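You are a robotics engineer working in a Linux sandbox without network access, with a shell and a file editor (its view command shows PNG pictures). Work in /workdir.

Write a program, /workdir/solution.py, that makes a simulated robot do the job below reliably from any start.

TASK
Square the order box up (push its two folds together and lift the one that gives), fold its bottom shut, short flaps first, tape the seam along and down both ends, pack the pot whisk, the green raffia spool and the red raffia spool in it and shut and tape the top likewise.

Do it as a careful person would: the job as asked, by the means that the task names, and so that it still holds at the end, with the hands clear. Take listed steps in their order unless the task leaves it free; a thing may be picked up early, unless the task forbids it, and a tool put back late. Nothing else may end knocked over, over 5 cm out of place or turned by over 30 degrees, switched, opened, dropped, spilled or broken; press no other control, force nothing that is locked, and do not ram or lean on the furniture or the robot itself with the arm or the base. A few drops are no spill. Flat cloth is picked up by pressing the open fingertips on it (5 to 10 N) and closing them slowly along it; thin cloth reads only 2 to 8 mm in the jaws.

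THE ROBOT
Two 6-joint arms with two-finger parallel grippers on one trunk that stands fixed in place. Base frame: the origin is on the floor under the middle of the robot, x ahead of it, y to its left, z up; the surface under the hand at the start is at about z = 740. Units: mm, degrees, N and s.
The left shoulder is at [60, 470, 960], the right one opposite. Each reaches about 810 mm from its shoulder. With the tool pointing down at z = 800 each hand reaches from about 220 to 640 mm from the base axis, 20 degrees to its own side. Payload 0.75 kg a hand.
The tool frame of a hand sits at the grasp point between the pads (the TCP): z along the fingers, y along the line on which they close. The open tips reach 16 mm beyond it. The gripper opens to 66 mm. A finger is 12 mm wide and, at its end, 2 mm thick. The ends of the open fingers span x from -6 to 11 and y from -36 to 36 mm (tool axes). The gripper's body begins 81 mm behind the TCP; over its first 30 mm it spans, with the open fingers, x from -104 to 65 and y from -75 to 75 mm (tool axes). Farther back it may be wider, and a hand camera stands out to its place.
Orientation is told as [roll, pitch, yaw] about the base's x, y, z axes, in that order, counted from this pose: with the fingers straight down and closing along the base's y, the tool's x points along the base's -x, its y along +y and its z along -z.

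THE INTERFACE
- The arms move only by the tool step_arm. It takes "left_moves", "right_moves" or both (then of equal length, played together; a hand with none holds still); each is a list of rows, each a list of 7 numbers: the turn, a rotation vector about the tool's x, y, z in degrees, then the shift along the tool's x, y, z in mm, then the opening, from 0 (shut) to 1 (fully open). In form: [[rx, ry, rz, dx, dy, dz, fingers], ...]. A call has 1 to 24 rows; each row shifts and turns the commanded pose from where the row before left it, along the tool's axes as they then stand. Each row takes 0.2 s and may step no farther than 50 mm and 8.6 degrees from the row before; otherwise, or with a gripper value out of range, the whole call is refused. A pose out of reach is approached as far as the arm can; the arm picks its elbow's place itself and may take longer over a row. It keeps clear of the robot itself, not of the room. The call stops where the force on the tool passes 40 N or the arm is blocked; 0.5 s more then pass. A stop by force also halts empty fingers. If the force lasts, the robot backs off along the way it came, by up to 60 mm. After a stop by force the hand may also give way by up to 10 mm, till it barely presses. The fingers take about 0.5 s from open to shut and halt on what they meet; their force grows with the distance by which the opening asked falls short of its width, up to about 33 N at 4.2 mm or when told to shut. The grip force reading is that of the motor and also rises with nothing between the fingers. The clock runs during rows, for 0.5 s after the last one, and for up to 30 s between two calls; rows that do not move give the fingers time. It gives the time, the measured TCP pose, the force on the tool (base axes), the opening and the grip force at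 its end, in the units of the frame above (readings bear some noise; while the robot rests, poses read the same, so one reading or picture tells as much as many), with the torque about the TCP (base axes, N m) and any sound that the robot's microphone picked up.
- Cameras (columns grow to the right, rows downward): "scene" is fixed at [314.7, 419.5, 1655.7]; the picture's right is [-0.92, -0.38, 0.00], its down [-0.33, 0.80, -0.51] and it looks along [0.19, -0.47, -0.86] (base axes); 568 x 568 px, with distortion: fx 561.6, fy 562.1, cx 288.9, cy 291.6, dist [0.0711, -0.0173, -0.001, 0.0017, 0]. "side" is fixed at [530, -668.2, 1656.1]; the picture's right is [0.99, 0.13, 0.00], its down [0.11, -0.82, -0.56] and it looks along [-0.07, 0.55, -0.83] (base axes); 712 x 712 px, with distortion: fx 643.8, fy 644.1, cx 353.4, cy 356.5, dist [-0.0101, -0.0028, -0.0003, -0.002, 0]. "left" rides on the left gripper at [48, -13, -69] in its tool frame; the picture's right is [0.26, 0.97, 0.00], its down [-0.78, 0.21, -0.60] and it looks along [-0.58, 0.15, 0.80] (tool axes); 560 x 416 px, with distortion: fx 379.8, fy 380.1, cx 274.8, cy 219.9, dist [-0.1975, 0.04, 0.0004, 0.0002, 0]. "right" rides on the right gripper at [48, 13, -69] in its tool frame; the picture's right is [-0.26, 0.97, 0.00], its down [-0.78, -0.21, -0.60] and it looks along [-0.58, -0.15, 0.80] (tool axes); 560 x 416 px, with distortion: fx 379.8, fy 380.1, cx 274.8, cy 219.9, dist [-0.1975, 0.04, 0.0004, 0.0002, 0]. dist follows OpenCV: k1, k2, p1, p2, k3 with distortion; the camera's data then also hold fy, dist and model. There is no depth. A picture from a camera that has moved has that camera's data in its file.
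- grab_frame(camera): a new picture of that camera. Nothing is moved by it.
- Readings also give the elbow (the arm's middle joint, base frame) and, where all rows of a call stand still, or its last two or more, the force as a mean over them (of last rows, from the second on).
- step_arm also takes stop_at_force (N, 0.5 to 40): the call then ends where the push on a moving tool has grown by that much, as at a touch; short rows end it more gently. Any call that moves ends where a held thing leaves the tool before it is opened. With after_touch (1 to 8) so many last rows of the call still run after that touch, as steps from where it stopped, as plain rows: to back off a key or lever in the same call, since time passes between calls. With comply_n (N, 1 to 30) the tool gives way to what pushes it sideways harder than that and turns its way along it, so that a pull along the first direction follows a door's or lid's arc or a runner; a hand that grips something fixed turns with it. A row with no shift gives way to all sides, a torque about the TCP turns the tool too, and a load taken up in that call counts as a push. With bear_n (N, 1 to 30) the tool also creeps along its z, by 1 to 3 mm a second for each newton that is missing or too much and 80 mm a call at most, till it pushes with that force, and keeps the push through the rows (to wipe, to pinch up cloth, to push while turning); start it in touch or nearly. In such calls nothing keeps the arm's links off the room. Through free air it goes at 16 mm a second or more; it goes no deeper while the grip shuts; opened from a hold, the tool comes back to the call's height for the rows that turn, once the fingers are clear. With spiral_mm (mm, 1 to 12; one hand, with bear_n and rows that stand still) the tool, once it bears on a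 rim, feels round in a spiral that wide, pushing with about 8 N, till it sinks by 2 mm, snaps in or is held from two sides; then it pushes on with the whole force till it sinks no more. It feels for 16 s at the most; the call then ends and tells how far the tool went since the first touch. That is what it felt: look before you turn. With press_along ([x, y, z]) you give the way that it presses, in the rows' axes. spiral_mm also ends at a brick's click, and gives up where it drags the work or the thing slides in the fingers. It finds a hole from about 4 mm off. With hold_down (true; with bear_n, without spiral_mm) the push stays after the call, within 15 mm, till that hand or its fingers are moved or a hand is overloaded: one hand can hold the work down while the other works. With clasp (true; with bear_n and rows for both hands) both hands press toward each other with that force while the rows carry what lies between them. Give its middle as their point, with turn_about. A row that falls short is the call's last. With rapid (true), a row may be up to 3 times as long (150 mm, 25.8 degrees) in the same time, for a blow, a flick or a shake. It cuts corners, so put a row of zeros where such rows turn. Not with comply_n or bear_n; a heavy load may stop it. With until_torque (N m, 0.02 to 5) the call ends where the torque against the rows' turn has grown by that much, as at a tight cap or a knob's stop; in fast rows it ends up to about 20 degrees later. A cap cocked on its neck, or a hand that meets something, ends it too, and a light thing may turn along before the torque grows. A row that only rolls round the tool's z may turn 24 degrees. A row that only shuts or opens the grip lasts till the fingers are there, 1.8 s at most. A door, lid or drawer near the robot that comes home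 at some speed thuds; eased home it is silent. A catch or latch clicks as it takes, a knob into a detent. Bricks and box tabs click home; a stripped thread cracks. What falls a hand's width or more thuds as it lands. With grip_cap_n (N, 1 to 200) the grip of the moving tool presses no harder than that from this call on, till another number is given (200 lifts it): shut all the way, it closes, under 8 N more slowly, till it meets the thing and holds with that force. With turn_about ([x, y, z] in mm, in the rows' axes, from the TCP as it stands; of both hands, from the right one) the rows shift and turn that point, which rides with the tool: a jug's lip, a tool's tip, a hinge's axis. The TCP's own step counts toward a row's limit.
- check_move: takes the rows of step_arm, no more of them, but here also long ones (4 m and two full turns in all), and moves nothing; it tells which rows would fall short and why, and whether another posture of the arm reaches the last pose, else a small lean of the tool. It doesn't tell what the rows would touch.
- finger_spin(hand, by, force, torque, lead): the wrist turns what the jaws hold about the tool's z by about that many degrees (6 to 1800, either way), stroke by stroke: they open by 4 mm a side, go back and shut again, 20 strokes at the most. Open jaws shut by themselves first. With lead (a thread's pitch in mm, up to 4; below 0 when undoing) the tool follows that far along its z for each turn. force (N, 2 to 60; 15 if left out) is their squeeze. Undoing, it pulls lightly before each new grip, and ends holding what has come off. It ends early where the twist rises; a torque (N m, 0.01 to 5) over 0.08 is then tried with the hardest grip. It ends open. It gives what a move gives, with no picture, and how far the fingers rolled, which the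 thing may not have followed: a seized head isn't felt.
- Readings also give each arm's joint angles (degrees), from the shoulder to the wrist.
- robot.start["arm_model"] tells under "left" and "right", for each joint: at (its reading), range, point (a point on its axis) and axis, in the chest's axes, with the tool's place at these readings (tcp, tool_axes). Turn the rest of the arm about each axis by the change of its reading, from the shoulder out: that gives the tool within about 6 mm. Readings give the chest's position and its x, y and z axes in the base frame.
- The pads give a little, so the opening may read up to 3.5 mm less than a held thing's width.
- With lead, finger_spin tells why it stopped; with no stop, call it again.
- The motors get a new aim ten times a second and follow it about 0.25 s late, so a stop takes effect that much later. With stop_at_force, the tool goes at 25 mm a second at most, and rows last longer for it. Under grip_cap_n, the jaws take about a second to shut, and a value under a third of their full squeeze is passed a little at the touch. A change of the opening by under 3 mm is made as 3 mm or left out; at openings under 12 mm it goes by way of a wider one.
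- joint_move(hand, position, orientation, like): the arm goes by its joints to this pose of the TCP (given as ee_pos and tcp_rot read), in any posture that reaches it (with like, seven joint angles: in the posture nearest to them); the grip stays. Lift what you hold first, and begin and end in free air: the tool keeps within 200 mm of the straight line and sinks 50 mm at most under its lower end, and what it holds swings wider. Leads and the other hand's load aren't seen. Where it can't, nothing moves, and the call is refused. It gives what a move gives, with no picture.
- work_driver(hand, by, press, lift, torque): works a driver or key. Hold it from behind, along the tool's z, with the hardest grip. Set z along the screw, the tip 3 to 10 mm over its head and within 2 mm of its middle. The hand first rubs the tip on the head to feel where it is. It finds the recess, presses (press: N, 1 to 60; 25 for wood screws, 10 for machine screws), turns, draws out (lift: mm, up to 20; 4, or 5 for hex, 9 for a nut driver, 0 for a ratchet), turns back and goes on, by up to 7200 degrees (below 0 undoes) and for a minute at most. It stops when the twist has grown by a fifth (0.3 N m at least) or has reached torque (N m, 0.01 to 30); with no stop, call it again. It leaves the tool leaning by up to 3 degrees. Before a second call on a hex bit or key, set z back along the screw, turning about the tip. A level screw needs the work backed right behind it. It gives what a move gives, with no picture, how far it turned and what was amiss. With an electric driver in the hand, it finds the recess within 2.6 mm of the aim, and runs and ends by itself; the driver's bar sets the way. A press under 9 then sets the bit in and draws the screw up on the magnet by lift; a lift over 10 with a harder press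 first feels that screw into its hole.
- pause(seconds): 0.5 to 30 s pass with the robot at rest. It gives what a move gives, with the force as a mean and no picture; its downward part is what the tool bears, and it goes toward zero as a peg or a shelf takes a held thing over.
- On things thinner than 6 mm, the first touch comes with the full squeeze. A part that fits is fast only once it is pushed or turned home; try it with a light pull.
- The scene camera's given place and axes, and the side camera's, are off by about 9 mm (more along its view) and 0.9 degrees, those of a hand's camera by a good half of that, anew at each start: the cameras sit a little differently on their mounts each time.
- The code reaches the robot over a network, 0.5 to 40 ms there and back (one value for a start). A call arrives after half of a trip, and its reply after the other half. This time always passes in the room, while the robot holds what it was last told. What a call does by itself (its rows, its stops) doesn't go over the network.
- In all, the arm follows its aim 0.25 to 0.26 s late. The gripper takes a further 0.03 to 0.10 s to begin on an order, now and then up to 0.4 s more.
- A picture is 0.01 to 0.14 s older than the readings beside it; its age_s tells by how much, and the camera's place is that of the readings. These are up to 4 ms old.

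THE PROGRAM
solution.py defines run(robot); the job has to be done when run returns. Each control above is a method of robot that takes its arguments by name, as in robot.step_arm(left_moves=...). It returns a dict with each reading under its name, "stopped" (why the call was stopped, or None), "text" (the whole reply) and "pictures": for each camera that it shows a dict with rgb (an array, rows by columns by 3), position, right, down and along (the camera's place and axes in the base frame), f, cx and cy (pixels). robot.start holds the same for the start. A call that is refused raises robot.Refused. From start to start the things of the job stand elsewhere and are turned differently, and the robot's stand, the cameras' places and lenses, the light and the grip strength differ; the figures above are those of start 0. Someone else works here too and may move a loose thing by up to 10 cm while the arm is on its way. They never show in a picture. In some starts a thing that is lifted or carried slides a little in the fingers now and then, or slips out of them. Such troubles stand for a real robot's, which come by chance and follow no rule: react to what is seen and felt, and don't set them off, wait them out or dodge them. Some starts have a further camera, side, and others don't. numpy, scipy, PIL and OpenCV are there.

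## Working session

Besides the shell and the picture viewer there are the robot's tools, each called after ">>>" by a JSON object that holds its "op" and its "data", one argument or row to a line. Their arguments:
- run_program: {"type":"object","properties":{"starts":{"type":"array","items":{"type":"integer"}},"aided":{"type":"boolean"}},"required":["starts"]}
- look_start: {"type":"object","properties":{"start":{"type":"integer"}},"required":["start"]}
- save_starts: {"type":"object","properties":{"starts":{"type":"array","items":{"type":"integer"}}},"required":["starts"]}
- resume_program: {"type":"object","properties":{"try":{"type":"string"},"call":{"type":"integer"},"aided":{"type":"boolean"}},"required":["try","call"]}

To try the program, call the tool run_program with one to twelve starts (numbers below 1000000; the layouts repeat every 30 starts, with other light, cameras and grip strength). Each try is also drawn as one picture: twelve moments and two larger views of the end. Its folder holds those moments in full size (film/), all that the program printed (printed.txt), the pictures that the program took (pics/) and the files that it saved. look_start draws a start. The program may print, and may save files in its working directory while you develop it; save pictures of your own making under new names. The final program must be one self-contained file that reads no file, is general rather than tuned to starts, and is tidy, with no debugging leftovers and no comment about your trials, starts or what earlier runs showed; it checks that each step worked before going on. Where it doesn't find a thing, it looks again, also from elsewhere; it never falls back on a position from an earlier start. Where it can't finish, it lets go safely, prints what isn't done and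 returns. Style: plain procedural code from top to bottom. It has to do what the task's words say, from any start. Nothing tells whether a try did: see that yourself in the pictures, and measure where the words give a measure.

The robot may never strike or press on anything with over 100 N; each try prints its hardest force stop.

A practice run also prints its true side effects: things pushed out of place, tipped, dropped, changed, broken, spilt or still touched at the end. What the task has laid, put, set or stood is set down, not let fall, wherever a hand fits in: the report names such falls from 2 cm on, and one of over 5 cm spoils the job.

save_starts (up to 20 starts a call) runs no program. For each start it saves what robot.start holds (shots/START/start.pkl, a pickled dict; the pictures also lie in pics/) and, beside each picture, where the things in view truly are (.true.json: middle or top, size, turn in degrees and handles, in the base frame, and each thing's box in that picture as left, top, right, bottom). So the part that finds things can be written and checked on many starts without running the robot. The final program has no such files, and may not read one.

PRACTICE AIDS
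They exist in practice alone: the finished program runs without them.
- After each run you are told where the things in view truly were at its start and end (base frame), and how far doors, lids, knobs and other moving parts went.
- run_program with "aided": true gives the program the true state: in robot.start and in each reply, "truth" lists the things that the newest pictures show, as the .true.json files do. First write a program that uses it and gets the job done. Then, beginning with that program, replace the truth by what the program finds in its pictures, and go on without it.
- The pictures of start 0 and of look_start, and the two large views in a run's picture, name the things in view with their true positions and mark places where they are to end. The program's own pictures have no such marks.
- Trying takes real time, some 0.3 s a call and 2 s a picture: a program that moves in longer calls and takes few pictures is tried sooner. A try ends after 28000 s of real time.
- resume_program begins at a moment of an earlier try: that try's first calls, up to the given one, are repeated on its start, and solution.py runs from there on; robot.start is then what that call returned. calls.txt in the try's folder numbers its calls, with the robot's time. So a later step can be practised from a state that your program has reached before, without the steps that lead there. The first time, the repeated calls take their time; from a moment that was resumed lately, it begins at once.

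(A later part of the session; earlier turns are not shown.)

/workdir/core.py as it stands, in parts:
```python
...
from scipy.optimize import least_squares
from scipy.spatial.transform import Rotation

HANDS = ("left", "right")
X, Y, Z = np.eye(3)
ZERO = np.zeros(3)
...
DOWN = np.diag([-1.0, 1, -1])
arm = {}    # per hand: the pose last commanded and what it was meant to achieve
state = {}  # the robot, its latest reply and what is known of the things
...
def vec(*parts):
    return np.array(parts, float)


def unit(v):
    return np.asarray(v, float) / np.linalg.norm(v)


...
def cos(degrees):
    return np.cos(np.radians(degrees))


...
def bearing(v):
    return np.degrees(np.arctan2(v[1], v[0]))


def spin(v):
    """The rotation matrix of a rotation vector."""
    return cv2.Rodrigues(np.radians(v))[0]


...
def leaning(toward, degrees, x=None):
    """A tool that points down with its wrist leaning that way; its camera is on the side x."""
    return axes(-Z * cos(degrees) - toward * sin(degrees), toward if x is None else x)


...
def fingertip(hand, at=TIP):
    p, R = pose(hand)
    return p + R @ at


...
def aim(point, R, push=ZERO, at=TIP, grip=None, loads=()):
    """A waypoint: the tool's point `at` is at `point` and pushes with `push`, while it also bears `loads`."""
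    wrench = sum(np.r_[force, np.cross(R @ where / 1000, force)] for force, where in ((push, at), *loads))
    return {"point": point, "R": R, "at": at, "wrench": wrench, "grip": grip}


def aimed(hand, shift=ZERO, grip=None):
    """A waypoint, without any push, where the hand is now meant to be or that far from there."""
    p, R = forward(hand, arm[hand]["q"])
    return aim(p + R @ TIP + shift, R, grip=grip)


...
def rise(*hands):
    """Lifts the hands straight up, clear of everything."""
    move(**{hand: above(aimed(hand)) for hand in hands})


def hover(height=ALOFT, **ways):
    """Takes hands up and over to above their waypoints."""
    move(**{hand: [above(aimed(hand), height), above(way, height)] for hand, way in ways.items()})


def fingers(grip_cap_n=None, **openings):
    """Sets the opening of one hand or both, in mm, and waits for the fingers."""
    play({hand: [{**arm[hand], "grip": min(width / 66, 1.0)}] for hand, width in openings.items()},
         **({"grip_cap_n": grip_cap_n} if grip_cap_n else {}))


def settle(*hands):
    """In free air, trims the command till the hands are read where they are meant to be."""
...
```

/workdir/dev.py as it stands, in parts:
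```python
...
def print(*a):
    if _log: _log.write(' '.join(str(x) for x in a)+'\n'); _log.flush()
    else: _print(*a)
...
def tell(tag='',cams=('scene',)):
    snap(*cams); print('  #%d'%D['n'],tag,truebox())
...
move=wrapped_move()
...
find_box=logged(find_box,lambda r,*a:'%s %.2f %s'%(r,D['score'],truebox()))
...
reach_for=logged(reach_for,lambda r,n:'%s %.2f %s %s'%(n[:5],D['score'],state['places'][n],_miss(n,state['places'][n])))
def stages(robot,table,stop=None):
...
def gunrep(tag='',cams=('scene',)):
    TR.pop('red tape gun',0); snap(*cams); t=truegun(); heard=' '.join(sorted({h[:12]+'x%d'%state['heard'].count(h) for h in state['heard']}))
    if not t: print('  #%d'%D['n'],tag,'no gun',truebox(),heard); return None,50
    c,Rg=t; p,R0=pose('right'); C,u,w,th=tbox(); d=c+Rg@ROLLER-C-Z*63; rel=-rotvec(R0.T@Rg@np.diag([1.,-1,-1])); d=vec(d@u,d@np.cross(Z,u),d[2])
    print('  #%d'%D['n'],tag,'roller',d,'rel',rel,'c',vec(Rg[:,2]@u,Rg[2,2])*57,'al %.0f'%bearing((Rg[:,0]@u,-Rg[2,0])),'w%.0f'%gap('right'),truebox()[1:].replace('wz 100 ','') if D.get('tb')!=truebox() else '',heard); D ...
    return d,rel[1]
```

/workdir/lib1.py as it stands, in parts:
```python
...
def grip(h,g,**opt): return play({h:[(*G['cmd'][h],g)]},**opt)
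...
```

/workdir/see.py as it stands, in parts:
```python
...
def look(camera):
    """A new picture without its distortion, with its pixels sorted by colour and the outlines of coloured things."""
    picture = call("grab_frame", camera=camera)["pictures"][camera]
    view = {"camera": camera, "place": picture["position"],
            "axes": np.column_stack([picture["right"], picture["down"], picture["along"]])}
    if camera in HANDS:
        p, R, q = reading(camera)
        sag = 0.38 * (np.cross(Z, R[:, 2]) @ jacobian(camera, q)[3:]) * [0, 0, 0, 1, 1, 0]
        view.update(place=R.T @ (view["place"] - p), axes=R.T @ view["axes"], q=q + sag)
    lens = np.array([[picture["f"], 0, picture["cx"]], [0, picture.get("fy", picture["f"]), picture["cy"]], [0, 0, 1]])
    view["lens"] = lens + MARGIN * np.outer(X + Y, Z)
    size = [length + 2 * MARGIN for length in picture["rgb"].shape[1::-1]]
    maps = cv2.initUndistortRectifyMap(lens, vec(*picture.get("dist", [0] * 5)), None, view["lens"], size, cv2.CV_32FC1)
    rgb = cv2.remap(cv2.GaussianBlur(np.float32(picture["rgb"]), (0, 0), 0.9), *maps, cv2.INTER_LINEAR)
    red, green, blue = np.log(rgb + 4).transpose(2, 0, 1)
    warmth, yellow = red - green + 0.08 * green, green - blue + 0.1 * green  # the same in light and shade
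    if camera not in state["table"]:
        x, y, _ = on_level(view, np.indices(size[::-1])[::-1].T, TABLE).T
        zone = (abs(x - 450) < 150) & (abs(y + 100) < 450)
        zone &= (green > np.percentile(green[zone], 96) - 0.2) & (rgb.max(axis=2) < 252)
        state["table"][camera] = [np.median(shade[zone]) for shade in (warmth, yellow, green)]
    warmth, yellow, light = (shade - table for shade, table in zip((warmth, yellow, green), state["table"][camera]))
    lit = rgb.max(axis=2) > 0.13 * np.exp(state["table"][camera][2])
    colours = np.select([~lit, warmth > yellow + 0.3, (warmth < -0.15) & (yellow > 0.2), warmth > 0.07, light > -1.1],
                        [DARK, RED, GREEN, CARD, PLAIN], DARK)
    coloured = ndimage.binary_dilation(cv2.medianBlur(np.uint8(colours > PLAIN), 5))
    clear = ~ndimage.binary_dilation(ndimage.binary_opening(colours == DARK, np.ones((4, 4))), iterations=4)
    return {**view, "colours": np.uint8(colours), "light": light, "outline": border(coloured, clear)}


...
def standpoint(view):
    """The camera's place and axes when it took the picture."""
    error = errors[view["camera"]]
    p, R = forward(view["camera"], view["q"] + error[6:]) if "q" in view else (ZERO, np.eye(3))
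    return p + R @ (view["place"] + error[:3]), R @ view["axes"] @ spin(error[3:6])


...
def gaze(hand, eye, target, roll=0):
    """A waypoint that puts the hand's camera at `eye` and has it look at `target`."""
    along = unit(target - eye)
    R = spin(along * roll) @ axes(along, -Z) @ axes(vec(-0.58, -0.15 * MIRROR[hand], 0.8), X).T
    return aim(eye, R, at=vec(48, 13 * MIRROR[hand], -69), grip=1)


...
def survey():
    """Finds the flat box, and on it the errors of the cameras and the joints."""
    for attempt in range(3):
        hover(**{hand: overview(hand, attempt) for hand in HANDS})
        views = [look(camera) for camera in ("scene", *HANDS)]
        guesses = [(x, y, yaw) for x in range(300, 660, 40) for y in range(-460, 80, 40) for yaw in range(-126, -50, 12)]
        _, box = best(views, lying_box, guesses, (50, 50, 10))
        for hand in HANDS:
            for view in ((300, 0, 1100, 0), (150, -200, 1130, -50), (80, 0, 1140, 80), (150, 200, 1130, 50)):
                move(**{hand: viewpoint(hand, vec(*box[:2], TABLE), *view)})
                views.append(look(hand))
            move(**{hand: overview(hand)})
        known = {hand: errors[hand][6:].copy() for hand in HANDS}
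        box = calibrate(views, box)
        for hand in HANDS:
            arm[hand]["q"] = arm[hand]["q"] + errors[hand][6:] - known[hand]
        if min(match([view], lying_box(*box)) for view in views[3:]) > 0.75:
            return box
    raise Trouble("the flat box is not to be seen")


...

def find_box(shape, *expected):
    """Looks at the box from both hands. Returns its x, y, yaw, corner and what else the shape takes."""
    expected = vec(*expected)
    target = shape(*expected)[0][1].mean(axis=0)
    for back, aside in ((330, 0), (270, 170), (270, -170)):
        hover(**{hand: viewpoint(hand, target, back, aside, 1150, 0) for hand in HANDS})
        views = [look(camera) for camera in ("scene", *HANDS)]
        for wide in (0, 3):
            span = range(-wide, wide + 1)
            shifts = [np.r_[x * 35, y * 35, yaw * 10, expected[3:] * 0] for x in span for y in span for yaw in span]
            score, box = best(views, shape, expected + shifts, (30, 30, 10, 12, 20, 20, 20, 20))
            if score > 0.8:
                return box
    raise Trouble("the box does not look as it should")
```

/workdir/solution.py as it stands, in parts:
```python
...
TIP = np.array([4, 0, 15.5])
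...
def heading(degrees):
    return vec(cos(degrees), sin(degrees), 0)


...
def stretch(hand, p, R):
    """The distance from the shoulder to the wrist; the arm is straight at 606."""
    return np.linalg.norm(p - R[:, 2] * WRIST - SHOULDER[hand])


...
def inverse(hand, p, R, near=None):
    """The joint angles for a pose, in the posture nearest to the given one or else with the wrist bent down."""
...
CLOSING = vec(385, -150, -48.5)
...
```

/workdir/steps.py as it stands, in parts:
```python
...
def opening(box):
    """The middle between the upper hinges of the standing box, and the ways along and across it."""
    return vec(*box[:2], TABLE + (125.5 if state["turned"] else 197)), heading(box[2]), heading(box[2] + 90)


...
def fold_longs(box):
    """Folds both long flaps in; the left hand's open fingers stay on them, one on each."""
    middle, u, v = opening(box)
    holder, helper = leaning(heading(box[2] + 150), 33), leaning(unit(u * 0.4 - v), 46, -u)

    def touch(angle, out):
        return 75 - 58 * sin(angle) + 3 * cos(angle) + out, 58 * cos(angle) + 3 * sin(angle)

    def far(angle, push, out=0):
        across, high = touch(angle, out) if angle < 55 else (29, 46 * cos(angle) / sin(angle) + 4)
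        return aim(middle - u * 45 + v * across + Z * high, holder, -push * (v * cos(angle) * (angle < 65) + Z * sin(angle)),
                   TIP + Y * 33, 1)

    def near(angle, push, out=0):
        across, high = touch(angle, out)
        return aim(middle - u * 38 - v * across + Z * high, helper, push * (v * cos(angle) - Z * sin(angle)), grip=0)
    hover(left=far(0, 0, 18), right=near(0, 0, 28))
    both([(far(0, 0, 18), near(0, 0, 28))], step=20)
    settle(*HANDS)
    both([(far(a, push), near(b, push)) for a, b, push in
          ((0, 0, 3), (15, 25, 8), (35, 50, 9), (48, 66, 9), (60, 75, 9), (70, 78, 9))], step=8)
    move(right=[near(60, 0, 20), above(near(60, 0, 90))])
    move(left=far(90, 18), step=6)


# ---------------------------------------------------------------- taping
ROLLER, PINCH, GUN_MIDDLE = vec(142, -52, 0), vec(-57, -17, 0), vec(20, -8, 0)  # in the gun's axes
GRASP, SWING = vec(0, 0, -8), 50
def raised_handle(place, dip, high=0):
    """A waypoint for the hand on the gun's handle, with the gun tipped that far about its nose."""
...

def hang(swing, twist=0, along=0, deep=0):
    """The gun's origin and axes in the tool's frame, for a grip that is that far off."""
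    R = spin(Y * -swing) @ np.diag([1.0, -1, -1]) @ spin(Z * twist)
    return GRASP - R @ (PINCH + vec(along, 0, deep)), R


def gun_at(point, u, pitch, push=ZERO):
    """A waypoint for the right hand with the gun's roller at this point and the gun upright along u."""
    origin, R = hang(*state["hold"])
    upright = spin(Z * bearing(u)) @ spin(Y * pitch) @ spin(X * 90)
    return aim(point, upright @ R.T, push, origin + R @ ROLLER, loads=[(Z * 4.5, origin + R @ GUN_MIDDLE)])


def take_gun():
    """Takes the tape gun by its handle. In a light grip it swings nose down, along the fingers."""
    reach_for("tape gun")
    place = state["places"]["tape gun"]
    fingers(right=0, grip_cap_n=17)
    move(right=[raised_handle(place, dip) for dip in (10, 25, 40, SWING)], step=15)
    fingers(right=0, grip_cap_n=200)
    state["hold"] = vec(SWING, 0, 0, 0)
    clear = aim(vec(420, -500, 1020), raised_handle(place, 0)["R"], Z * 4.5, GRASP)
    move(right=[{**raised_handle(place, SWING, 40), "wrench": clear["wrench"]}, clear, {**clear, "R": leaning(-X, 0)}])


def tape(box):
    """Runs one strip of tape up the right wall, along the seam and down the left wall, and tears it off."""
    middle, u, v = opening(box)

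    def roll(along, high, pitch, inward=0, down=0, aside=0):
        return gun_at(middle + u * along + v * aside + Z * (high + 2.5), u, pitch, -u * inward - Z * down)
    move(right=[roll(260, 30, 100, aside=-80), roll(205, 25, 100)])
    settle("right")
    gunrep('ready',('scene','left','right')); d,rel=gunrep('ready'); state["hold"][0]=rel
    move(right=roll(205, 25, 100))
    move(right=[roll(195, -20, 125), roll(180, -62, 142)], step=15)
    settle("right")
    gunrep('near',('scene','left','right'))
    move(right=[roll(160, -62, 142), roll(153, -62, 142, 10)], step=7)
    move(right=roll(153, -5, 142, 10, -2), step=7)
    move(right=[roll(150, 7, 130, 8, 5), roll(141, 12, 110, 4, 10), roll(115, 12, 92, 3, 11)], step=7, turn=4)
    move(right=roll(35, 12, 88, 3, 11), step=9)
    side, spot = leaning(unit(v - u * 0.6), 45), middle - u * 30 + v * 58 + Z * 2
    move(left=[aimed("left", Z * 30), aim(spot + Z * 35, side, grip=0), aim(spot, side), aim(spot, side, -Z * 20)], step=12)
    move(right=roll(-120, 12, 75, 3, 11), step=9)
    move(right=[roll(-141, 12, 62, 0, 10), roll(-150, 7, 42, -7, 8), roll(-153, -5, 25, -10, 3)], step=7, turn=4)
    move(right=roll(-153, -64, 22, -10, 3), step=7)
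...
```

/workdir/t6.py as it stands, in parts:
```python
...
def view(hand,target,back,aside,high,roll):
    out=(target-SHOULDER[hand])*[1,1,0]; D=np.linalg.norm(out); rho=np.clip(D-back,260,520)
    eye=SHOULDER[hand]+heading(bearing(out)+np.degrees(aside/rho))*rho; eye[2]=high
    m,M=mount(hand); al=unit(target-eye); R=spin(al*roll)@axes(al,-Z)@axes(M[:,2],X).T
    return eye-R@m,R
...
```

```bash
cd /workdir
python3 - <<'E'
s=open('steps.py').read()
a=s.index("def hang(swing")
s=s[:a]+'''def gun_at(point, u, pitch, push=ZERO):
    """A waypoint for the right hand with the gun's roller at this point and the gun upright along u."""
    swing, length = state["hold"]
    R = spin(Y * -swing) @ np.diag([1.0, -1, -1])
    roller, weight = (GRASP + R @ (part - PINCH + X * length) for part in (ROLLER, GUN_MIDDLE))
    upright = spin(Z * bearing(u)) @ spin(Y * (pitch - 2 * cos(pitch))) @ spin(X * 90)
    return aim(point, upright @ R.T, push, roller, loads=[(Z * 4.5, weight)])


def gun_way(place):
    """Waypoints for the gun from just above its place to the side of the box, the hand turning round on the way."""
    lifted = {**raised_handle(place, SWING, 40), "wrench": aim(ZERO, DOWN, Z * 4.5, GRASP)["wrench"]}
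    clear = {**lifted, "point": vec(420, -500, 1020)}
    return [lifted, clear, {**clear, "R": DOWN}]


def take_gun():
    """Takes the tape gun by its handle. In a light grip it swings nose down, along the fingers."""
    reach_for("tape gun")
    place = state["places"]["tape gun"]
    fingers(right=0, grip_cap_n=17)
    move(right=[raised_handle(place, dip) for dip in (10, 25, 40, SWING + 5)], step=15)
    fingers(right=0, grip_cap_n=200)
    state["hold"] = vec(SWING, 5)
    move(right=gun_way(place))


def return_gun():
    """Sets the gun's nose down where it lay, and lowers its handle in a light grip."""
    place, swing = state["places"]["tape gun"], state["hold"][0]
    move(right=gun_way(place)[::-1])
    move(right=raised_handle(place, swing - 4), step=10)
    fingers(right=0, grip_cap_n=17)
    move(right=[raised_handle(place, swing * part) for part in (0.7, 0.4, 0.15, 0)], step=12)
    fingers(right=66, grip_cap_n=200)
    move(right=raised_handle(place, 0, 80), step=15)


def sampled(view, picture, origin, down, right):
    """A picture's values at the points origin + down[row] + right[column]."""
    eye, R = standpoint(view)
    seen = (origin + down[:, None] + right - eye) @ R @ view["lens"].T
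    return cv2.remap(np.float32(picture), np.float32(seen[..., :2] / seen[..., 2:]), None, cv2.INTER_LINEAR)


def roller_offset(before, after, box):
    """How far the roller is beside the seam and above the flaps, as the left hand sees it from along the seam."""
    middle, u, v = opening(box)
    along, across, high = np.arange(-10, 120, 4), np.arange(-110, 110), np.arange(-30, 130)
    top = sampled(before, before["light"], middle + Z * 3, np.outer(along, u), np.outer(across[85:135], v))
    darkest = across[85:135][np.argmin(top - ndimage.median_filter(top, (1, 15)), axis=1)]
    seam = theilslopes(darkest, along)
    change = np.clip(np.abs(after["shades"] - before["shades"]).sum(axis=2), 0.2, 0.5)
    nose = np.zeros((60, 80), np.float32)
    nose[12:48, 14:66] = 1
    scores = cv2.matchTemplate(sampled(after, change, middle + u * 200, np.outer(high, Z), np.outer(across, v)),
                               nose[:48], cv2.TM_CCOEFF_NORMED)
    _, score, _, (column, row) = cv2.minMaxLoc(scores)
    print('roller score %.2f'%score, 'seam %.1f %.1f'%(seam[1], seam[1]+seam[0]*200), across[column + 39], high[row + 12] + 9)
    return (across[column + 39] - seam[1] - seam[0] * 200, high[row + 12] + 9) if score > 0.5 else None


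def tape(box):
    """Runs one strip of tape up the right wall, along the seam and down the left wall, and tears it off."""
    middle, u, v = opening(box)

    def roll(along, high, pitch, inward=0, down=0, aside=0):
        return gun_at(middle + u * along + v * aside + Z * (high + 2.5), u, pitch, -u * inward - Z * down)

    def touch(way, normal):
        """Presses the roller on; returns how much sooner than meant it has met the card."""
        move(right=way, step=6)
        return np.clip((fingertip("right", way["at"]) - way["point"]) @ normal, -12, 12)
    empty = look("left")
    move(right=roll(260, 40, 100, aside=-80))
    for _ in range(3):
        move(right=roll(200, 30, 100))
        settle("right")
        aside, high = roller_offset(empty, look("left"), box); print(aside, high, state["hold"])
        state["hold"] += vec(aside / 3.5, np.clip(30 - high, -8, 8))
        if abs(aside) < 5:
            break
    move(right=[roll(195, 0, 125), roll(185, -30, 150), roll(172, -52, 152)], step=15)
    settle("right")
    wall = 153 + touch(roll(153, -52, 152, 6), u); print('wall',wall)
    move(right=[roll(wall, -48, 152, 6.5, -2), roll(wall, 14, 152, 6.5, -2), roll(wall + 6, 30, 150)], step=6)
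    move(right=[roll(150, 36, 125), roll(136, 28, 97)], step=12)
    top = 12 + touch(roll(134, 12, 97, 0, 7), Z); print('top',top)
    move(right=[roll(128, top, 97, 2, 9), roll(25, top, 97, 2, 9)], step=8)
    side, spot = leaning(unit(v - u * 0.6), 45), middle - u * 30 + v * 58 + Z * 3
    move(left=[aimed("left", Z * 30), aim(spot + Z * 35, side, grip=0), aim(spot, side), aim(spot, side, -Z * 16)], step=12)
    move(right=[roll(-60, top, 95, 2, 9), roll(-146, top, 90, 2, 9), roll(-152, top + 12, 85)], step=8)
    move(right=[roll(-172, 22, 55), roll(-172, -2, 18)], step=12)
    settle("right")
    wall = -153 - touch(roll(-153, -2, 18, -6), -u); print('wall',wall)
    move(right=[roll(wall, -6, 18, -6.5, 2), roll(wall, -66, 22, -6.5, 2)], step=6)
    move(right=[roll(-180, -50, 30), roll(-205, -10, 55), roll(-205, 80, 85)], step=10)
    rise("left")
    move(right=[roll(-150, 80, 90, aside=-150), roll(150, 50, 95, aside=-200)])
'''
open('steps.py','w').write(s)
s=open('core.py').read()
s=s.replace("from scipy.spatial.transform import Rotation\n","from scipy.spatial.transform import Rotation\nfrom scipy.stats import theilslopes\n")
open('core.py','w').write(s)
s=open('see.py').read()
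s=s.replace('''"light": light, "outline"''','''"light": light, "shades": np.dstack([warmth, yellow, light]),
            "outline"''')
s=s.replace('''def find_box(shape, *expected):
    """Looks at the box from both hands.''','''def find_box(shape, *expected, free=HANDS):
    """Looks at the box from the free hands.''').replace('''for hand in HANDS})
        views = [look(camera) for camera in ("scene", *HANDS)]
        for wide''','''for hand in free})
        views = [look(camera) for camera in ("scene", *free)]
        for wide''')
open('see.py','w').write(s)
s=open('steps.py').read()
s=s.replace('''    move(left=far(90, 18), step=6)
''','''    move(left=far(90, 18), step=6)
    return find_box(standing_box, *box[:4], 90, 90, 90, 90, free=["right"])
''')
open('steps.py','w').write(s)
E
cat > e1.py <<'E'
TRACE.update(take_gun=gunrep,tape=gunrep,return_gun=gunrep); SPLIT.update(['tape'])
def photos(box):
    m,u,v=opening(box)
    for h,s in(('left',-1),('right',1)):
        hover(**{h:gaze(h,m+s*u*260-v*40+Z*130,m+s*u*100-Z*20)}); move(**{h:gaze(h,m+s*u*260-v*40+Z*130,m+s*u*100-Z*20)}); look(h)
    tell()
def run(robot):
    stages(robot,[('longs',0),('refit',lambda box:find_box(standing_box, *box[:4], 90, 90, 90, 90, free=["right"])),('gun',lambda b:take_gun()),('tape',tape),('back',lambda b:return_gun()),('photos',photos)])
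E
./mk see.py steps.py dev.py e1.py
```

```text
(no output)
```

>>> {"op": "resume_program", "data": {
  "try": "055_start7",
  "call": 153,
  "aided": true
}}

```text
start 7: the program ran to its end; ended at 373 s after 108 calls; force stops 0; side effects: none; picture: runs/060_start7/film.png
truly, at the start (base frame, mm): order box middle [418.0, -122.0, 742.0], turned -85.0 degrees; pot whisk middle [418.0, 147.0, 764.0], turned 85.0 degrees; order box inside top [364.0, -126.0, 818.0], turned -85.0 degrees; green raffia spool middle [327.0, 262.0, 768.0], turned 8.0 degrees; red raffia spool middle [539.0, 269.0, 768.0], turned 23.0 degrees; order box front bottom flap middle [320.0, -130.0, 742.0], turned to 0.0 degrees (shut 90.0, open 0.0); order box left bottom flap middle [318.0, -67.0, 748.0], turned to 0.0 degrees (shut 90.0, open 0.0); order box left wall middle [413.0, -59.0, 748.0], turned to 2.0 degrees (shut 90.0, open 0.0); order box back bottom flap middle [332.0, -279.0, 751.0], turned to 0.0 degrees (shut 90.0, open 0.0); order box back wall middle [430.0, -271.0, 751.0], turned to 178.0 degrees (shut 90.0, open 0.0); order box left top flap middle [507.0, -51.0, 748.0], turned to 0.0 degrees (shut 90.0, open 0.0); order box front top flap middle [517.0, -113.0, 742.0], turned to 0.0 degrees (shut 90.0, open 0.0); order box right bottom flap middle [341.0, -341.0, 744.0], turned to -0.0 degrees (shut 90.0, open 0.0); order box right wall middle [436.0, -334.0, 744.0], turned to 2.0 degrees (shut 90.0, open 0.0); order box back top flap middle [529.0, -263.0, 751.0], turned to 0.0 degrees (shut 90.0, open 0.0); order box right top flap middle [530.0, -326.0, 744.0], turned to -0.0 degrees (shut 90.0, open 0.0)
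truly, at the end (base frame, mm): order box middle [333.0, -186.0, 876.0], turned -48.0 degrees; pot whisk middle [461.0, 161.0, 764.0], turned 90.0 degrees; order box inside top [389.0, -135.0, 931.0], turned -48.0 degrees; green raffia spool middle [327.0, 262.0, 768.0], turned 8.0 degrees; red raffia spool middle [539.0, 269.0, 768.0], turned 23.0 degrees; order box left bottom flap middle [322.0, -63.0, 932.0], turned to 91.7 degrees (shut 90.0, open 0.0); order box right bottom flap middle [461.0, -211.0, 931.0], turned to 93.6 degrees (shut 90.0, open 0.0); order box right wall middle [485.0, -240.0, 876.0], turned to 87.5 degrees (shut 90.0, open 0.0); order box left wall middle [298.0, -34.0, 876.0], turned to 87.5 degrees (shut 90.0, open 0.0); order box front bottom flap middle [361.0, -161.0, 937.0], turned to 90.0 degrees (shut 90.0, open 0.0); order box back bottom flap middle [422.0, -113.0, 937.0], turned to 90.3 degrees (shut 90.0, open 0.0); order box right top flap middle [485.0, -240.0, 782.0], turned to -0.0 degrees (shut 90.0, open 0.0); order box left top flap middle [298.0, -34.0, 782.0], turned to 0.0 degrees (shut 90.0, open 0.0); order box back wall middle [450.0, -88.0, 876.0], turned to 92.5 degrees (shut 90.0, open 0.0); order box front top flap middle [333.0, -186.0, 778.0], turned to 1.2 degrees (shut 90.0, open 0.0); order box back top flap middle [450.0, -88.0, 778.0], turned to 0.8 degrees (shut 90.0, open 0.0)
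truly, parts that move: order box front bottom flap turns from 90 (shut) to 0 (open) degrees: 0 at the start, 0 to 90 on the way, 90 at the end; order box left bottom flap turns from 90 (shut) to 0 (open) degrees: 0 at the start, 0 to 91.8 on the way, 91.7 at the end; order box left wall turns from 90 (shut) to 0 (open) degrees: 2 at the start, 2 to 87.7 on the way, 87.5 at the end; order box back bottom flap turns from 90 (shut) to 0 (open) degrees: 0 at the start, 0 to 90.4 on the way, 90.3 at the end; order box back wall turns from 90 (shut) to 0 (open) degrees: 178 at the start, 92.3 to 178 on the way, 92.5 at the end; order box left top flap turns from 90 (shut) to 0 (open) degrees: 0 at the start, 0 to 0 on the way, 0 at the end; order box front top flap turns from 90 (shut) to 0 (open) degrees: 0 at the start, 0 to 1.8 on the way, 1.2 at the end; order box right bottom flap turns from 90 (shut) to 0 (open) degrees: -0 at the start, -0 to 93.6 on the way, 93.6 at the end
```

```bash
cd /workdir && ./L 150 | grep -v "^   #.*heard"
```

```text
/workdir/runs/060_start7/
resumed 055_start7/state/230.1.pkl longs 0.2
#156 find_box [390 -144 -49 89 90 90 90 106] 0.88 T[392 -142 876] yaw -49 wz 100 th 88 bot 91 93 89 90 top 0 0 1 1
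== MARK refit call 156 t 234.0
#164 reach_for tape  0.75 [457 -537 5] err [-3 -1]
  #167  roller [501 -70 -153] rel [3 47 1] c [22 39] al 61 w22 [392 -141 876] yaw -49 th 88 bot 91 93 89 90 top 0 0 1 1 
  #171  roller [163 -296 -64] rel [-1 47 0] c [-28 39] al 122 w22  
== MARK gun call 171 t 262.8
  #174  roller [260 -100 40] rel [2 47 1] c [2 3] al 100 w22  
  #176  roller [197 -15 30] rel [-1 47 0] c [-1 3] al 100 w22  
roller score 0.91 seam -3.0 -3.0 -23 28
-20.0 28 [50 5]
  #179  roller [198 3 26] rel [-0 47 0] c [-0 -2] al 100 w22  
roller score 0.91 seam -3.0 -3.0 -1 28
2.0 28 [44 7]
  #183  roller [198 1 4] rel [0 47 0] c [-0 -2] al 125 w22  
  #185  roller [188 0 -30] rel [0 47 1] c [-1 -2] al 150 w22  
  #187  roller [174 -1 -59] rel [1 46 1] c [-1 -2] al 152 w22  
wall 150.37078451102323
  #191  roller [152 1 -54] rel [0 47 3] c [-0 -3] al 151 w22  ripx1
  #193  roller [127 3 13] rel [-0 46 3] c [3 -2] al 152 w22  rip, ripx1
  #195  roller [156 -1 26] rel [0 46 3] c [0 -2] al 150 w22  
  #197  roller [151 2 35] rel [-0 46 3] c [-0 -2] al 124 w22  
  #199  roller [137 1 33] rel [1 46 4] c [2 -2] al 96 w22  
top 9.89700145073698
  #202  roller [133 -1 11] rel [-1 47 1] c [-1 -1] al 96 w22  
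  #204  roller [14 -5 12] rel [1 46 1] c [1 -0] al 98 w22 [392 -141 876] yaw -49 th 88 bot 91 93 90 90 top 0 0 1 1 rip, ripx1
  #206  roller [14 -6 11] rel [1 46 1] c [1 -0] al 98 w22 [392 -140 876] yaw -49 th 88 bot 91 93 90 90 top 0 0 1 1 
  #208  roller [13 -5 11] rel [-1 46 0] c [-1 -0] al 99 w22  
  #210  roller [13 -5 11] rel [-1 46 0] c [-1 -0] al 99 w22  
  #212  roller [14 -7 11] rel [1 46 1] c [1 -0] al 98 w22  
  #214  roller [-72 -11 11] rel [2 46 2] c [2 -0] al 96 w22  ripx1
  #216  roller [-159 -16 8] rel [1 46 1] c [1 1] al 91 w22  
  #218  roller [-160 -7 33] rel [2 46 1] c [1 -1] al 87 w22  snapx1
  #220  roller [-182 -8 26] rel [0 46 0] c [-0 -1] al 57 w22  
  #222  roller [-179 -8 -5] rel [1 45 -0] c [6 -3] al 21 w22  
wall -148.51977090605118
  #227  roller [-149 -5 3] rel [0 45 -0] c [4 -1] al 16 w22  ripx1
  #229  roller [-149 -9 2] rel [1 43 9] c [2 6] al 6 w23 [392 -141 876] yaw -48 th 88 bot 91 93 90 90 top 0 0 1 0 
  #231  roller [-194 -30 -60] rel [1 36 -4] c [-6 2] al 33 w22  
  #233  roller [-219 -28 -15] rel [0 36 -5] c [-7 6] al 57 w22  
  #235  roller [-217 -16 83] rel [1 40 -5] c [-2 5] al 88 w22  snapx1
  #237  roller [-215 -19 82] rel [1 40 -5] c [-2 5] al 88 w22 [392 -137 876] yaw -48 th 88 bot 91 93 90 90 top 0 0 1 0 
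  #239  roller [-157 -168 89] rel [3 40 -3] c [1 4] al 93 w22  
  #241  roller [151 -210 52] rel [2 45 -1] c [1 -0] al 95 w22  
== MARK tape call 241 t 336.5
  #244  roller [500 -97 -120] rel [1 47 -2] c [23 39] al 59 w22  
  #246  roller [484 -113 -178] rel [0 45 -3] c [23 40] al 58 w22  
  #249  roller [465 -128 -168] rel [1 -0 -0] c [-1 57] al -0 w22  
  #252  roller [465 -128 -170] rel [-1 -0 -0] c [-0 57] al -0 w66  
== MARK back call 252 t 355.2
  #261  T[392 -137 876] yaw -48 wz 100 th 88 bot 91 93 90 90 top 0 0 1 0
== MARK photos call 261 t 372.6
```

```bash
cd /workdir && ./Y 3 520 060 left -1 0 0 0 0 right -1 0 0 0 0 scene -1 390 -140 900 200
```

```text
(no output)
```

View /workdir/v/a.png

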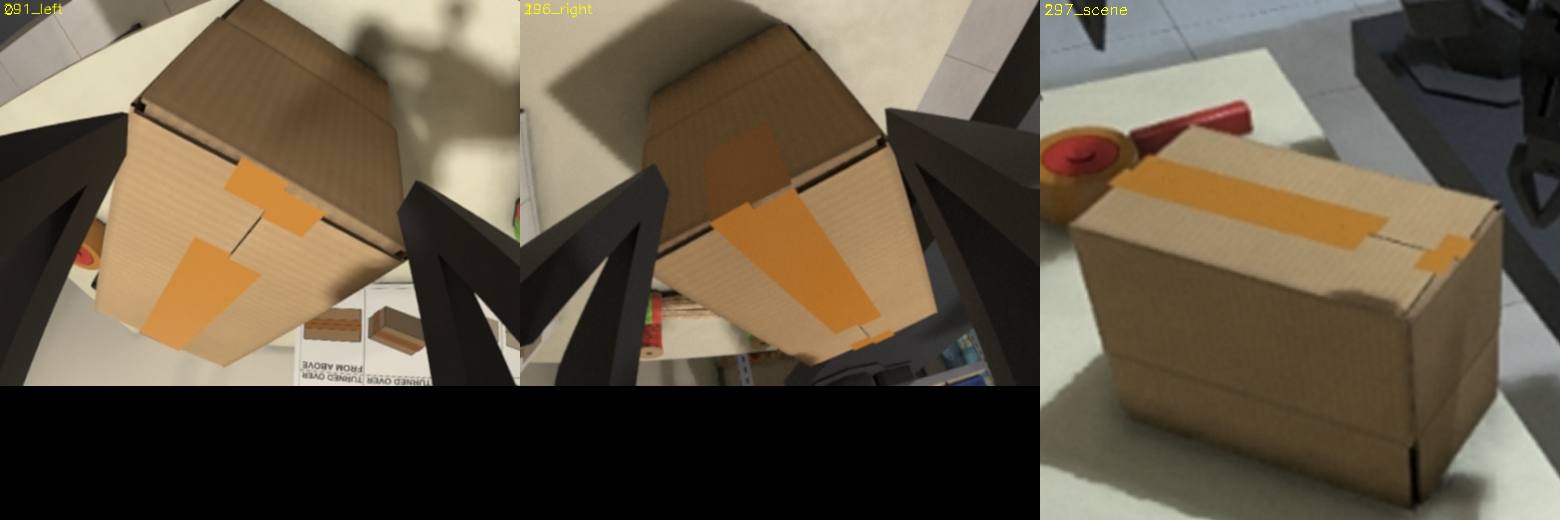

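```bash
cd /workdir && python3 - <<'E'
s=open('dev.py').read()
s=s.replace("""print('  #%d'%D['n'],tag,'roller',d,'rel',rel,""","""wy=arm['right']['ahead'][-1]; B=spin(Z*bearing(u)); e=(fingertip('right',wy['at'])-wy['point'])@B; pl=(wy['point']-vec(*state['box'][:2],C[2]+63))@B
    print('  #%d'%D['n'],tag,'plan',pl,'e',e,'true',d,'uns',d-pl-e,'rel',rel[1:],""").replace("""'c',vec(Rg[:,2]@u,Rg[2,2])*57,'al %.0f'%bearing((Rg[:,0]@u,-Rg[2,0])),""","""'c',vec(Rg[:,2]@u,Rg[2,2])*57,""")
open('dev.py','w').write(s)
s=open('steps.py').read()
a=s.index('    move(right=[roll(128, top, 97'); b=s.index('    move(right=[roll(-180, -50, 30)')
s=s[:a]+'''    for along in (80, 25, -45, -100, -140):
        top += touch(roll(along, top, 95, 2, 11), Z) * 0.7
        if along == 25:
            side, spot = leaning(unit(v - u * 0.6), 45), middle - u * 30 + v * 58 + Z * 3
            move(left=[aimed("left", Z * 30), aim(spot + Z * 35, side, grip=0), aim(spot, side), aim(spot, side, -Z * 16)], step=12)
    move(right=[roll(-152, top + 12, 85), roll(-172, 22, 55), roll(-172, -16, 18)], step=12)
    settle("right")
    wall = -153 - touch(roll(-153, -16, 18, -6), -u); print('wall',wall)
    move(right=[roll(wall, -20, 18, -6.5, 2), roll(wall, -45, 20, -6.5, 2), roll(wall, -68, 22, -6.5, 2)], step=6)
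'''+s[b:]
open('steps.py','w').write(s)
E
sed -i "s/,('back',lambda b:return_gun())//; s/SPLIT.update(\['tape'\])/SPLIT.update(['tape']); TRACE['touch']=gunrep/; s/,('photos',photos)\])/,('photos',lambda b:tell())])/" e1.py; ./mk see.py steps.py dev.py e1.py
```

```text
(no output)
```

>>> {"op": "resume_program", "data": {
  "try": "060_start7",
  "call": 171,
  "aided": true
}}

```text
start 7: the program ran to its end; ended at 341 s after 78 calls; force stops 0; side effects: order gun is still touched; picture: runs/061_start7/film.png
truly, at the start (base frame, mm): order box middle [418.0, -122.0, 742.0], turned -85.0 degrees; pot whisk middle [418.0, 147.0, 764.0], turned 85.0 degrees; order box inside top [364.0, -126.0, 818.0], turned -85.0 degrees; green raffia spool middle [327.0, 262.0, 768.0], turned 8.0 degrees; red raffia spool middle [539.0, 269.0, 768.0], turned 23.0 degrees; order box front bottom flap middle [320.0, -130.0, 742.0], turned to 0.0 degrees (shut 90.0, open 0.0); order box left bottom flap middle [318.0, -67.0, 748.0], turned to 0.0 degrees (shut 90.0, open 0.0); order box left wall middle [413.0, -59.0, 748.0], turned to 2.0 degrees (shut 90.0, open 0.0); order box back bottom flap middle [332.0, -279.0, 751.0], turned to 0.0 degrees (shut 90.0, open 0.0); order box back wall middle [430.0, -271.0, 751.0], turned to 178.0 degrees (shut 90.0, open 0.0); order box left top flap middle [507.0, -51.0, 748.0], turned to 0.0 degrees (shut 90.0, open 0.0); order box front top flap middle [517.0, -113.0, 742.0], turned to 0.0 degrees (shut 90.0, open 0.0); order box right bottom flap middle [341.0, -341.0, 744.0], turned to -0.0 degrees (shut 90.0, open 0.0); order box right wall middle [436.0, -334.0, 744.0], turned to 2.0 degrees (shut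 90.0, open 0.0); order box back top flap middle [529.0, -263.0, 751.0], turned to 0.0 degrees (shut 90.0, open 0.0); order box right top flap middle [530.0, -326.0, 744.0], turned to -0.0 degrees (shut 90.0, open 0.0)
truly, at the end (base frame, mm): order box middle [332.0, -187.0, 876.0], turned -48.0 degrees; pot whisk middle [461.0, 161.0, 764.0], turned 90.0 degrees; order box inside top [389.0, -136.0, 931.0], turned -48.0 degrees; green raffia spool middle [327.0, 262.0, 768.0], turned 8.0 degrees; red raffia spool middle [539.0, 269.0, 768.0], turned 23.0 degrees; red tape gun middle [382.0, -440.0, 1128.0], turned 120.0 degrees; order box back bottom flap middle [422.0, -115.0, 937.0], turned to 90.4 degrees (shut 90.0, open 0.0); order box left bottom flap middle [323.0, -64.0, 932.0], turned to 91.7 degrees (shut 90.0, open 0.0); order box front bottom flap middle [360.0, -162.0, 937.0], turned to 90.3 degrees (shut 90.0, open 0.0); order box back wall middle [451.0, -90.0, 876.0], turned to 92.5 degrees (shut 90.0, open 0.0); order box right bottom flap middle [460.0, -213.0, 931.0], turned to 93.5 degrees (shut 90.0, open 0.0); order box left wall middle [299.0, -34.0, 876.0], turned to 87.5 degrees (shut 90.0, open 0.0); order box right wall middle [484.0, -242.0, 876.0], turned to 87.5 degrees (shut 90.0, open 0.0); order box back top flap middle [450.0, -90.0, 778.0], turned to 1.3 degrees (shut 90.0, open 0.0); order box left top flap middle [299.0, -34.0, 782.0], turned to 0.0 degrees (shut 90.0, open 0.0); order box front top flap middle [332.0, -186.0, 778.0], turned to 1.3 degrees (shut 90.0, open 0.0)
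truly, parts that move: order box front bottom flap turns from 90 (shut) to 0 (open) degrees: 0 at the start, 0 to 90.4 on the way, 90.3 at the end; order box left bottom flap turns from 90 (shut) to 0 (open) degrees: 0 at the start, 0 to 91.8 on the way, 91.7 at the end; order box left wall turns from 90 (shut) to 0 (open) degrees: 2 at the start, 2 to 87.7 on the way, 87.5 at the end; order box back bottom flap turns from 90 (shut) to 0 (open) degrees: 0 at the start, 0 to 90.4 on the way, 90.4 at the end; order box back wall turns from 90 (shut) to 0 (open) degrees: 178 at the start, 92.3 to 178 on the way, 92.5 at the end; order box left top flap turns from 90 (shut) to 0 (open) degrees: 0 at the start, 0 to 0 on the way, 0 at the end; order box front top flap turns from 90 (shut) to 0 (open) degrees: 0 at the start, 0 to 1.8 on the way, 1.3 at the end; order box right bottom flap turns from 90 (shut) to 0 (open) degrees: -0 at the start, -0 to 93.6 on the way, 93.5 at the end
```

```bash
cd /workdir && ./L 150 | grep -v "^   #.*heard"
```

```text
/workdir/runs/061_start7/
resumed 060_start7/state/262.8.pkl gun 0.2
  #174  plan [260 -79 40] e [-1 -2 0] true [258 -98 40] uns [-1 -17 -1] rel [47 1] c [1 3] w22  
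  #176  plan [200 1 30] e [-1 1 2] true [199 -16 31] uns [0 -17 -1] rel [47 1] c [1 3] w22  
roller score 0.91 seam -3.0 -3.0 -22 28
-19.0 28 [50 5]
  #180  plan [200 1 30] e [1 -1 -6] true [201 2 24] uns [0 2 -0] rel [47 1] c [-0 -1] w22  
roller score 0.90 seam -3.0 -3.0 -3 27
0.0 27 [45 7]
  #184  plan [195 1 0] e [2 -1 2] true [197 1 5] uns [0 2 2] rel [47 1] c [-0 -3] w22  
  #186  plan [185 1 -30] e [1 -1 1] true [188 1 -28] uns [2 2 0] rel [47 1] c [-1 -3] w22  
  #188  plan [172 0 -52] e [3 0 2] true [176 1 -51] uns [2 0 -1] rel [46 1] c [-1 -3] w22  
  #191  plan [153 0 -52] e [-4 -2 -7] true [152 -1 -59] uns [2 0 0] rel [46 1] c [0 -2] w22  ripx1
wall 149.31473278871837
  #193  plan [149 0 -48] e [-1 -1 -7] true [151 -0 -60] uns [3 0 -6] rel [46 2] c [-0 -2] w22  
  #195  plan [149 0 14] e [-22 2 5] true [129 2 14] uns [2 -0 -6] rel [46 3] c [2 -1] w22  rip, ripx1
  #197  plan [155 0 30] e [-3 -2 -5] true [155 -2 19] uns [3 -1 -6] rel [46 3] c [0 -2] w22  
  #199  plan [150 0 36] e [-0 1 -3] true [155 -0 30] uns [5 -1 -4] rel [46 3] c [1 -2] w22  
  #201  plan [136 0 28] e [-5 2 -2] true [136 4 28] uns [5 2 1] rel [47 2] c [-1 -2] w22  
  #203  plan [134 0 12] e [-0 -2 -4] true [138 -4 10] uns [4 -2 2] rel [46 3] c [3 -2] w22  
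top 8.057152556095048
  #205  plan [80 0 9] e [-11 -3 -1] true [70 -6 11] uns [1 -3 3] rel [45 1] c [0 0] w22 [392 -141 876] yaw -49 th 88 bot 91 93 90 90 top 0 0 1 1 ripx1
  #207  plan [25 0 8] e [-11 -2 -1] true [15 -6 10] uns [0 -4 3] rel [45 -0] c [-1 0] w22  rip, ripx1
  #209  plan [25 0 8] e [-11 -1 -1] true [13 -7 11] uns [-1 -5 4] rel [45 0] c [0 0] w22  
  #211  plan [25 0 8] e [-11 -1 -1] true [11 -6 11] uns [-3 -4 4] rel [45 -1] c [-1 0] w22  
  #213  plan [25 0 8] e [-11 -2 -1] true [11 -6 11] uns [-3 -4 4] rel [45 -1] c [-1 0] w22  
  #215  plan [25 0 8] e [-11 -2 -1] true [12 -7 11] uns [-1 -6 4] rel [45 0] c [0 0] w22  
  #217  plan [-45 -0 8] e [-11 -4 -1] true [-59 -11 12] uns [-3 -7 5] rel [44 -0] c [0 1] w22 [392 -141 875] yaw -49 th 88 bot 91 93 90 90 top 0 0 1 1
  #219  plan [-100 -0 7] e [-12 -2 -0] true [-114 -9 12] uns [-2 -6 5] rel [44 -1] c [-1 1] w22 [392 -140 876] yaw -49 th 88 bot 91 93 90 90 top 0 0 1
  #221  plan [-140 -0 7] e [-13 -13 -13] true [-156 -18 -0] uns [-3 -5 5] rel [45 -1] c [0 3] w22 [392 -141 875] yaw -49 th 88 bot 91 93 90 90 top 0 0
  #223  plan [-152 -0 11] e [-6 -0 2] true [-162 -6 17] uns [-4 -5 4] rel [45 -1] c [0 0] w22  
  #225  plan [-172 -0 23] e [-9 -2 -4] true [-185 -8 22] uns [-4 -6 2] rel [44 -1] c [-0 -0] w22  
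  #227  plan [-172 -0 -15] e [-5 -4 -9] true [-181 -12 -24] uns [-4 -8 -1] rel [44 -1] c [5 -2] w22  
  #230  plan [-153 -0 -16] e [4 2 -3] true [-155 -8 -23] uns [-7 -10 -5] rel [44 -2] c [1 -2] w22 [392 -141 876] yaw -49 th 88 bot 91 93 90 90 top 0 0
wall -148.92740987960076
  #232  plan [-149 -0 -20] e [4 1 -7] true [-154 -13 -34] uns [-9 -14 -7] rel [42 -3] c [-2 -3] w22  
  #234  plan [-149 -0 -44] e [5 0 -6] true [-155 -14 -59] uns [-11 -14 -8] rel [42 -4] c [-3 -2] w22  
  #236  plan [-149 -0 -68] e [5 3 -5] true [-155 -12 -80] uns [-11 -15 -8] rel [42 -4] c [-4 -2] w22  ripx1
  #238  plan [-180 -1 -50] e [0 3 -4] true [-189 -12 -60] uns [-9 -15 -6] rel [42 -4] c [-1 -2] w22  
  #240  plan [-205 -1 -10] e [3 2 -6] true [-215 -13 -17] uns [-13 -15 -1] rel [42 -4] c [-3 2] w22  
  #242  plan [-205 -1 80] e [4 3 -5] true [-211 -11 81] uns [-10 -14 5] rel [43 -2] c [3 2] w22  snapx1
  #244  plan [-205 3 80] e [4 3 -5] true [-209 -7 81] uns [-8 -13 5] rel [43 -3] c [-0 2] w22 [391 -138 876] yaw -48 th 88 bot 91 93 90 90 top 0 0 1 1
  #246  plan [-152 -148 80] e [3 2 -1] true [-155 -154 85] uns [-5 -8 5] rel [43 -4] c [-4 1] w22  
  #248  plan [147 -202 50] e [9 -4 -2] true [152 -208 53] uns [-3 -1 5] rel [47 -0] c [2 -1] w22  
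== MARK tape call 248 t 340.9
  #249  T[391 -138 876] yaw -48 wz 100 th 88 bot 91 93 90 90 top 0 0 1 1
== MARK photos call 249 t 340.9
```

```bash
cd /workdir && ./Y 2 520 061 scene -1 390 -140 900 200; grep -A1 -E "#(217|219|221|230)" runs/061*/log.txt | cut -c100-250
```

```text
-141 875] yaw -49 th 88 bot 91 93 90 90 top 0 0 1 1 rip, ripx1
2 -140 876] yaw -49 th 88 bot 91 93 90 90 top 0 0 1 1 ripx1
392 -141 875] yaw -49 th 88 bot 91 93 90 90 top 0 0 1 1 ripx1


392 -141 876] yaw -49 th 88 bot 91 93 90 90 top 0 0 1 1 ripx1
```

View /workdir/v/a.png

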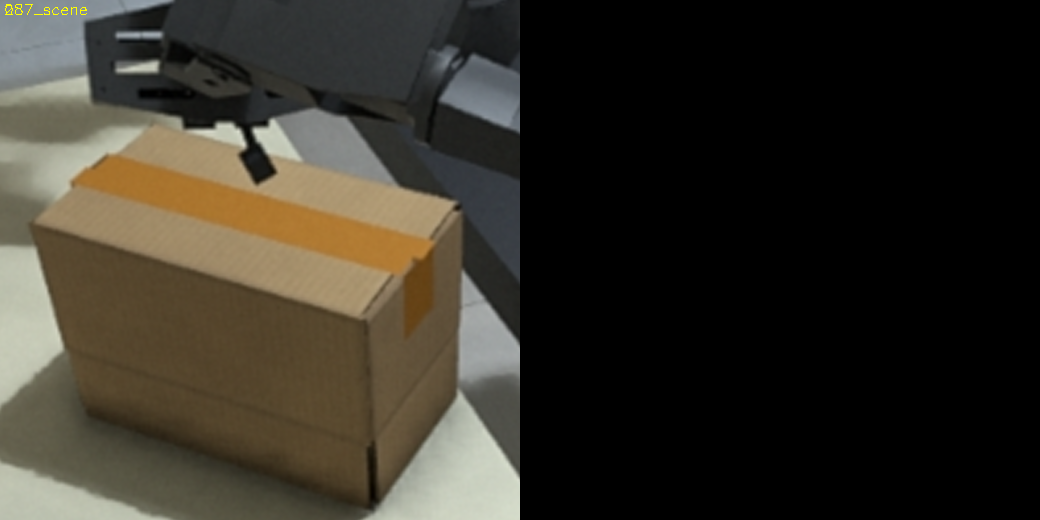

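```bash
cd /workdir; cat > t7.py <<'E'
from solution import *
def clasp(place,height,lean,twist):
    u=heading(place[2]); m=vec(*place[:2],height)
    return [(m+s*u*141, leaning(s*u,lean)@spin(Z*s*twist)) for s in(-1,1)]
mid=vec(400,-50,-85)
for t0,t1 in((0,180),(0,-180),(180,0),(-180,0),(90,-90),(-90,90)):
    print(t0,t1)
    for pl,h,l,t in((CLOSING,866,55,t0),(mid,935,90,t0),(mid,935,90,t0+(t1-t0)/3),(mid,935,90,t0+(t1-t0)*2/3),(mid,935,90,t1),(mid,814,50,t1)):
        print('  ',*[(inverse(hd,p-R@TIP,R),int(stretch(hd,p-R@TIP,R))) for hd,(p,R) in zip(HANDS,clasp(pl,h,l,t))])
E
python3 t7.py | sed 's/array//g'
```

```text
0 180
   (([73, 26, 108, -108, 21, 124]), 402) (([9, 49, 65, 45, 100, -128]), 541)
   (([28, 28, 121, 119, 74, -153]), 350) (([10, 31, 114, 94, 87, -145]), 377)
   (([28, 29, 120, 119, 74, -93]), 353) (([10, 32, 113, 94, 87, -85]), 380)
   (([28, 30, 120, 119, 74, -34]), 354) (([10, 32, 113, 94, 87, -26]), 381)
   (([28, 30, 120, 119, 74, 26]), 351) (([10, 32, 114, 94, 87, 33]), 377)
   (([34, 30, 114, 91, 36, 51]), 378) (([17, 30, 113, 71, 52, 48]), 383)
0 -180
   (([73, 26, 108, -108, 21, 124]), 402) (([9, 49, 65, 45, 100, -128]), 541)
   (([28, 28, 121, 119, 74, -153]), 350) (([10, 31, 114, 94, 87, -145]), 377)
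   (([28, 28, 121, 120, 74, 146]), 348) (([10, 31, 115, 94, 87, 154]), 373)
   (([28, 29, 121, 120, 74, 86]), 348) (([10, 32, 115, 94, 87, 93]), 374)
   (([28, 30, 120, 119, 74, 26]), 351) (([10, 32, 114, 94, 87, 33]), 377)
   (([34, 30, 114, 91, 36, 51]), 378) (([17, 30, 113, 71, 52, 48]), 383)
180 0
   (([73, 27, 109, -111, 22, -53]), 397) (([9, 50, 64, 44, 100, 51]), 543)
   (([28, 30, 120, 119, 74, 26]), 351) (([10, 32, 114, 94, 87, 33]), 377)
   (([28, 30, 120, 119, 74, -34]), 354) (([10, 32, 113, 94, 87, -26]), 381)
   (([28, 29, 120, 119, 74, -93]), 353) (([10, 32, 113, 94, 87, -85]), 380)
   (([28, 28, 121, 119, 74, -153]), 350) (([10, 31, 114, 94, 87, -145]), 377)
   (([35, 29, 113, 90, 36, -127]), 381) (([18, 29, 112, 71, 52, -131]), 384)
-180 0
   (([73, 27, 109, -111, 22, -53]), 397) (([9, 50, 64, 44, 100, 51]), 543)
   (([28, 30, 120, 119, 74, 26]), 351) (([10, 32, 114, 94, 87, 33]), 377)
   (([28, 29, 121, 120, 74, 86]), 348) (([10, 32, 115, 94, 87, 93]), 374)
   (([28, 28, 121, 120, 74, 146]), 348) (([10, 31, 115, 94, 87, 154]), 373)
   (([28, 28, 121, 119, 74, -153]), 350) (([10, 31, 114, 94, 87, -145]), 377)
   (([35, 29, 113, 90, 36, -127]), 381) (([18, 29, 112, 71, 52, -131]), 384)
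90 -90
   (([73, 26, 109, -111, 21, -144]), 398) (([9, 50, 63, 45, 100, -38]), 545)
   (([28, 29, 120, 119, 74, -63]), 354) (([10, 32, 113, 94, 87, -56]), 381)
   (([28, 29, 120, 119, 74, -123]), 352) (([10, 31, 114, 94, 87, -115]), 379)
   (([28, 28, 121, 119, 74, 177]), 349) (([10, 31, 115, 94, 87, -176]), 375)
   (([28, 29, 121, 120, 74, 116]), 347) (([10, 31, 115, 94, 87, 123]), 373)
   (([35, 29, 114, 91, 36, 141]), 377) (([18, 29, 114, 71, 52, 138]), 380)
-90 90
   (([74, 27, 108, -108, 22, 35]), 401) (([9, 49, 66, 44, 100, 141]), 538)
   (([28, 29, 121, 120, 74, 116]), 347) (([10, 31, 115, 94, 87, 123]), 373)
   (([28, 28, 121, 119, 74, 177]), 349) (([10, 31, 115, 94, 87, -176]), 375)
   (([28, 29, 120, 119, 74, -123]), 352) (([10, 31, 114, 94, 87, -115]), 379)
   (([28, 29, 120, 119, 74, -63]), 354) (([10, 32, 113, 94, 87, -56]), 381)
   (([34, 30, 113, 89, 36, -38]), 383) (([17, 30, 112, 70, 53, -41]), 388)
```

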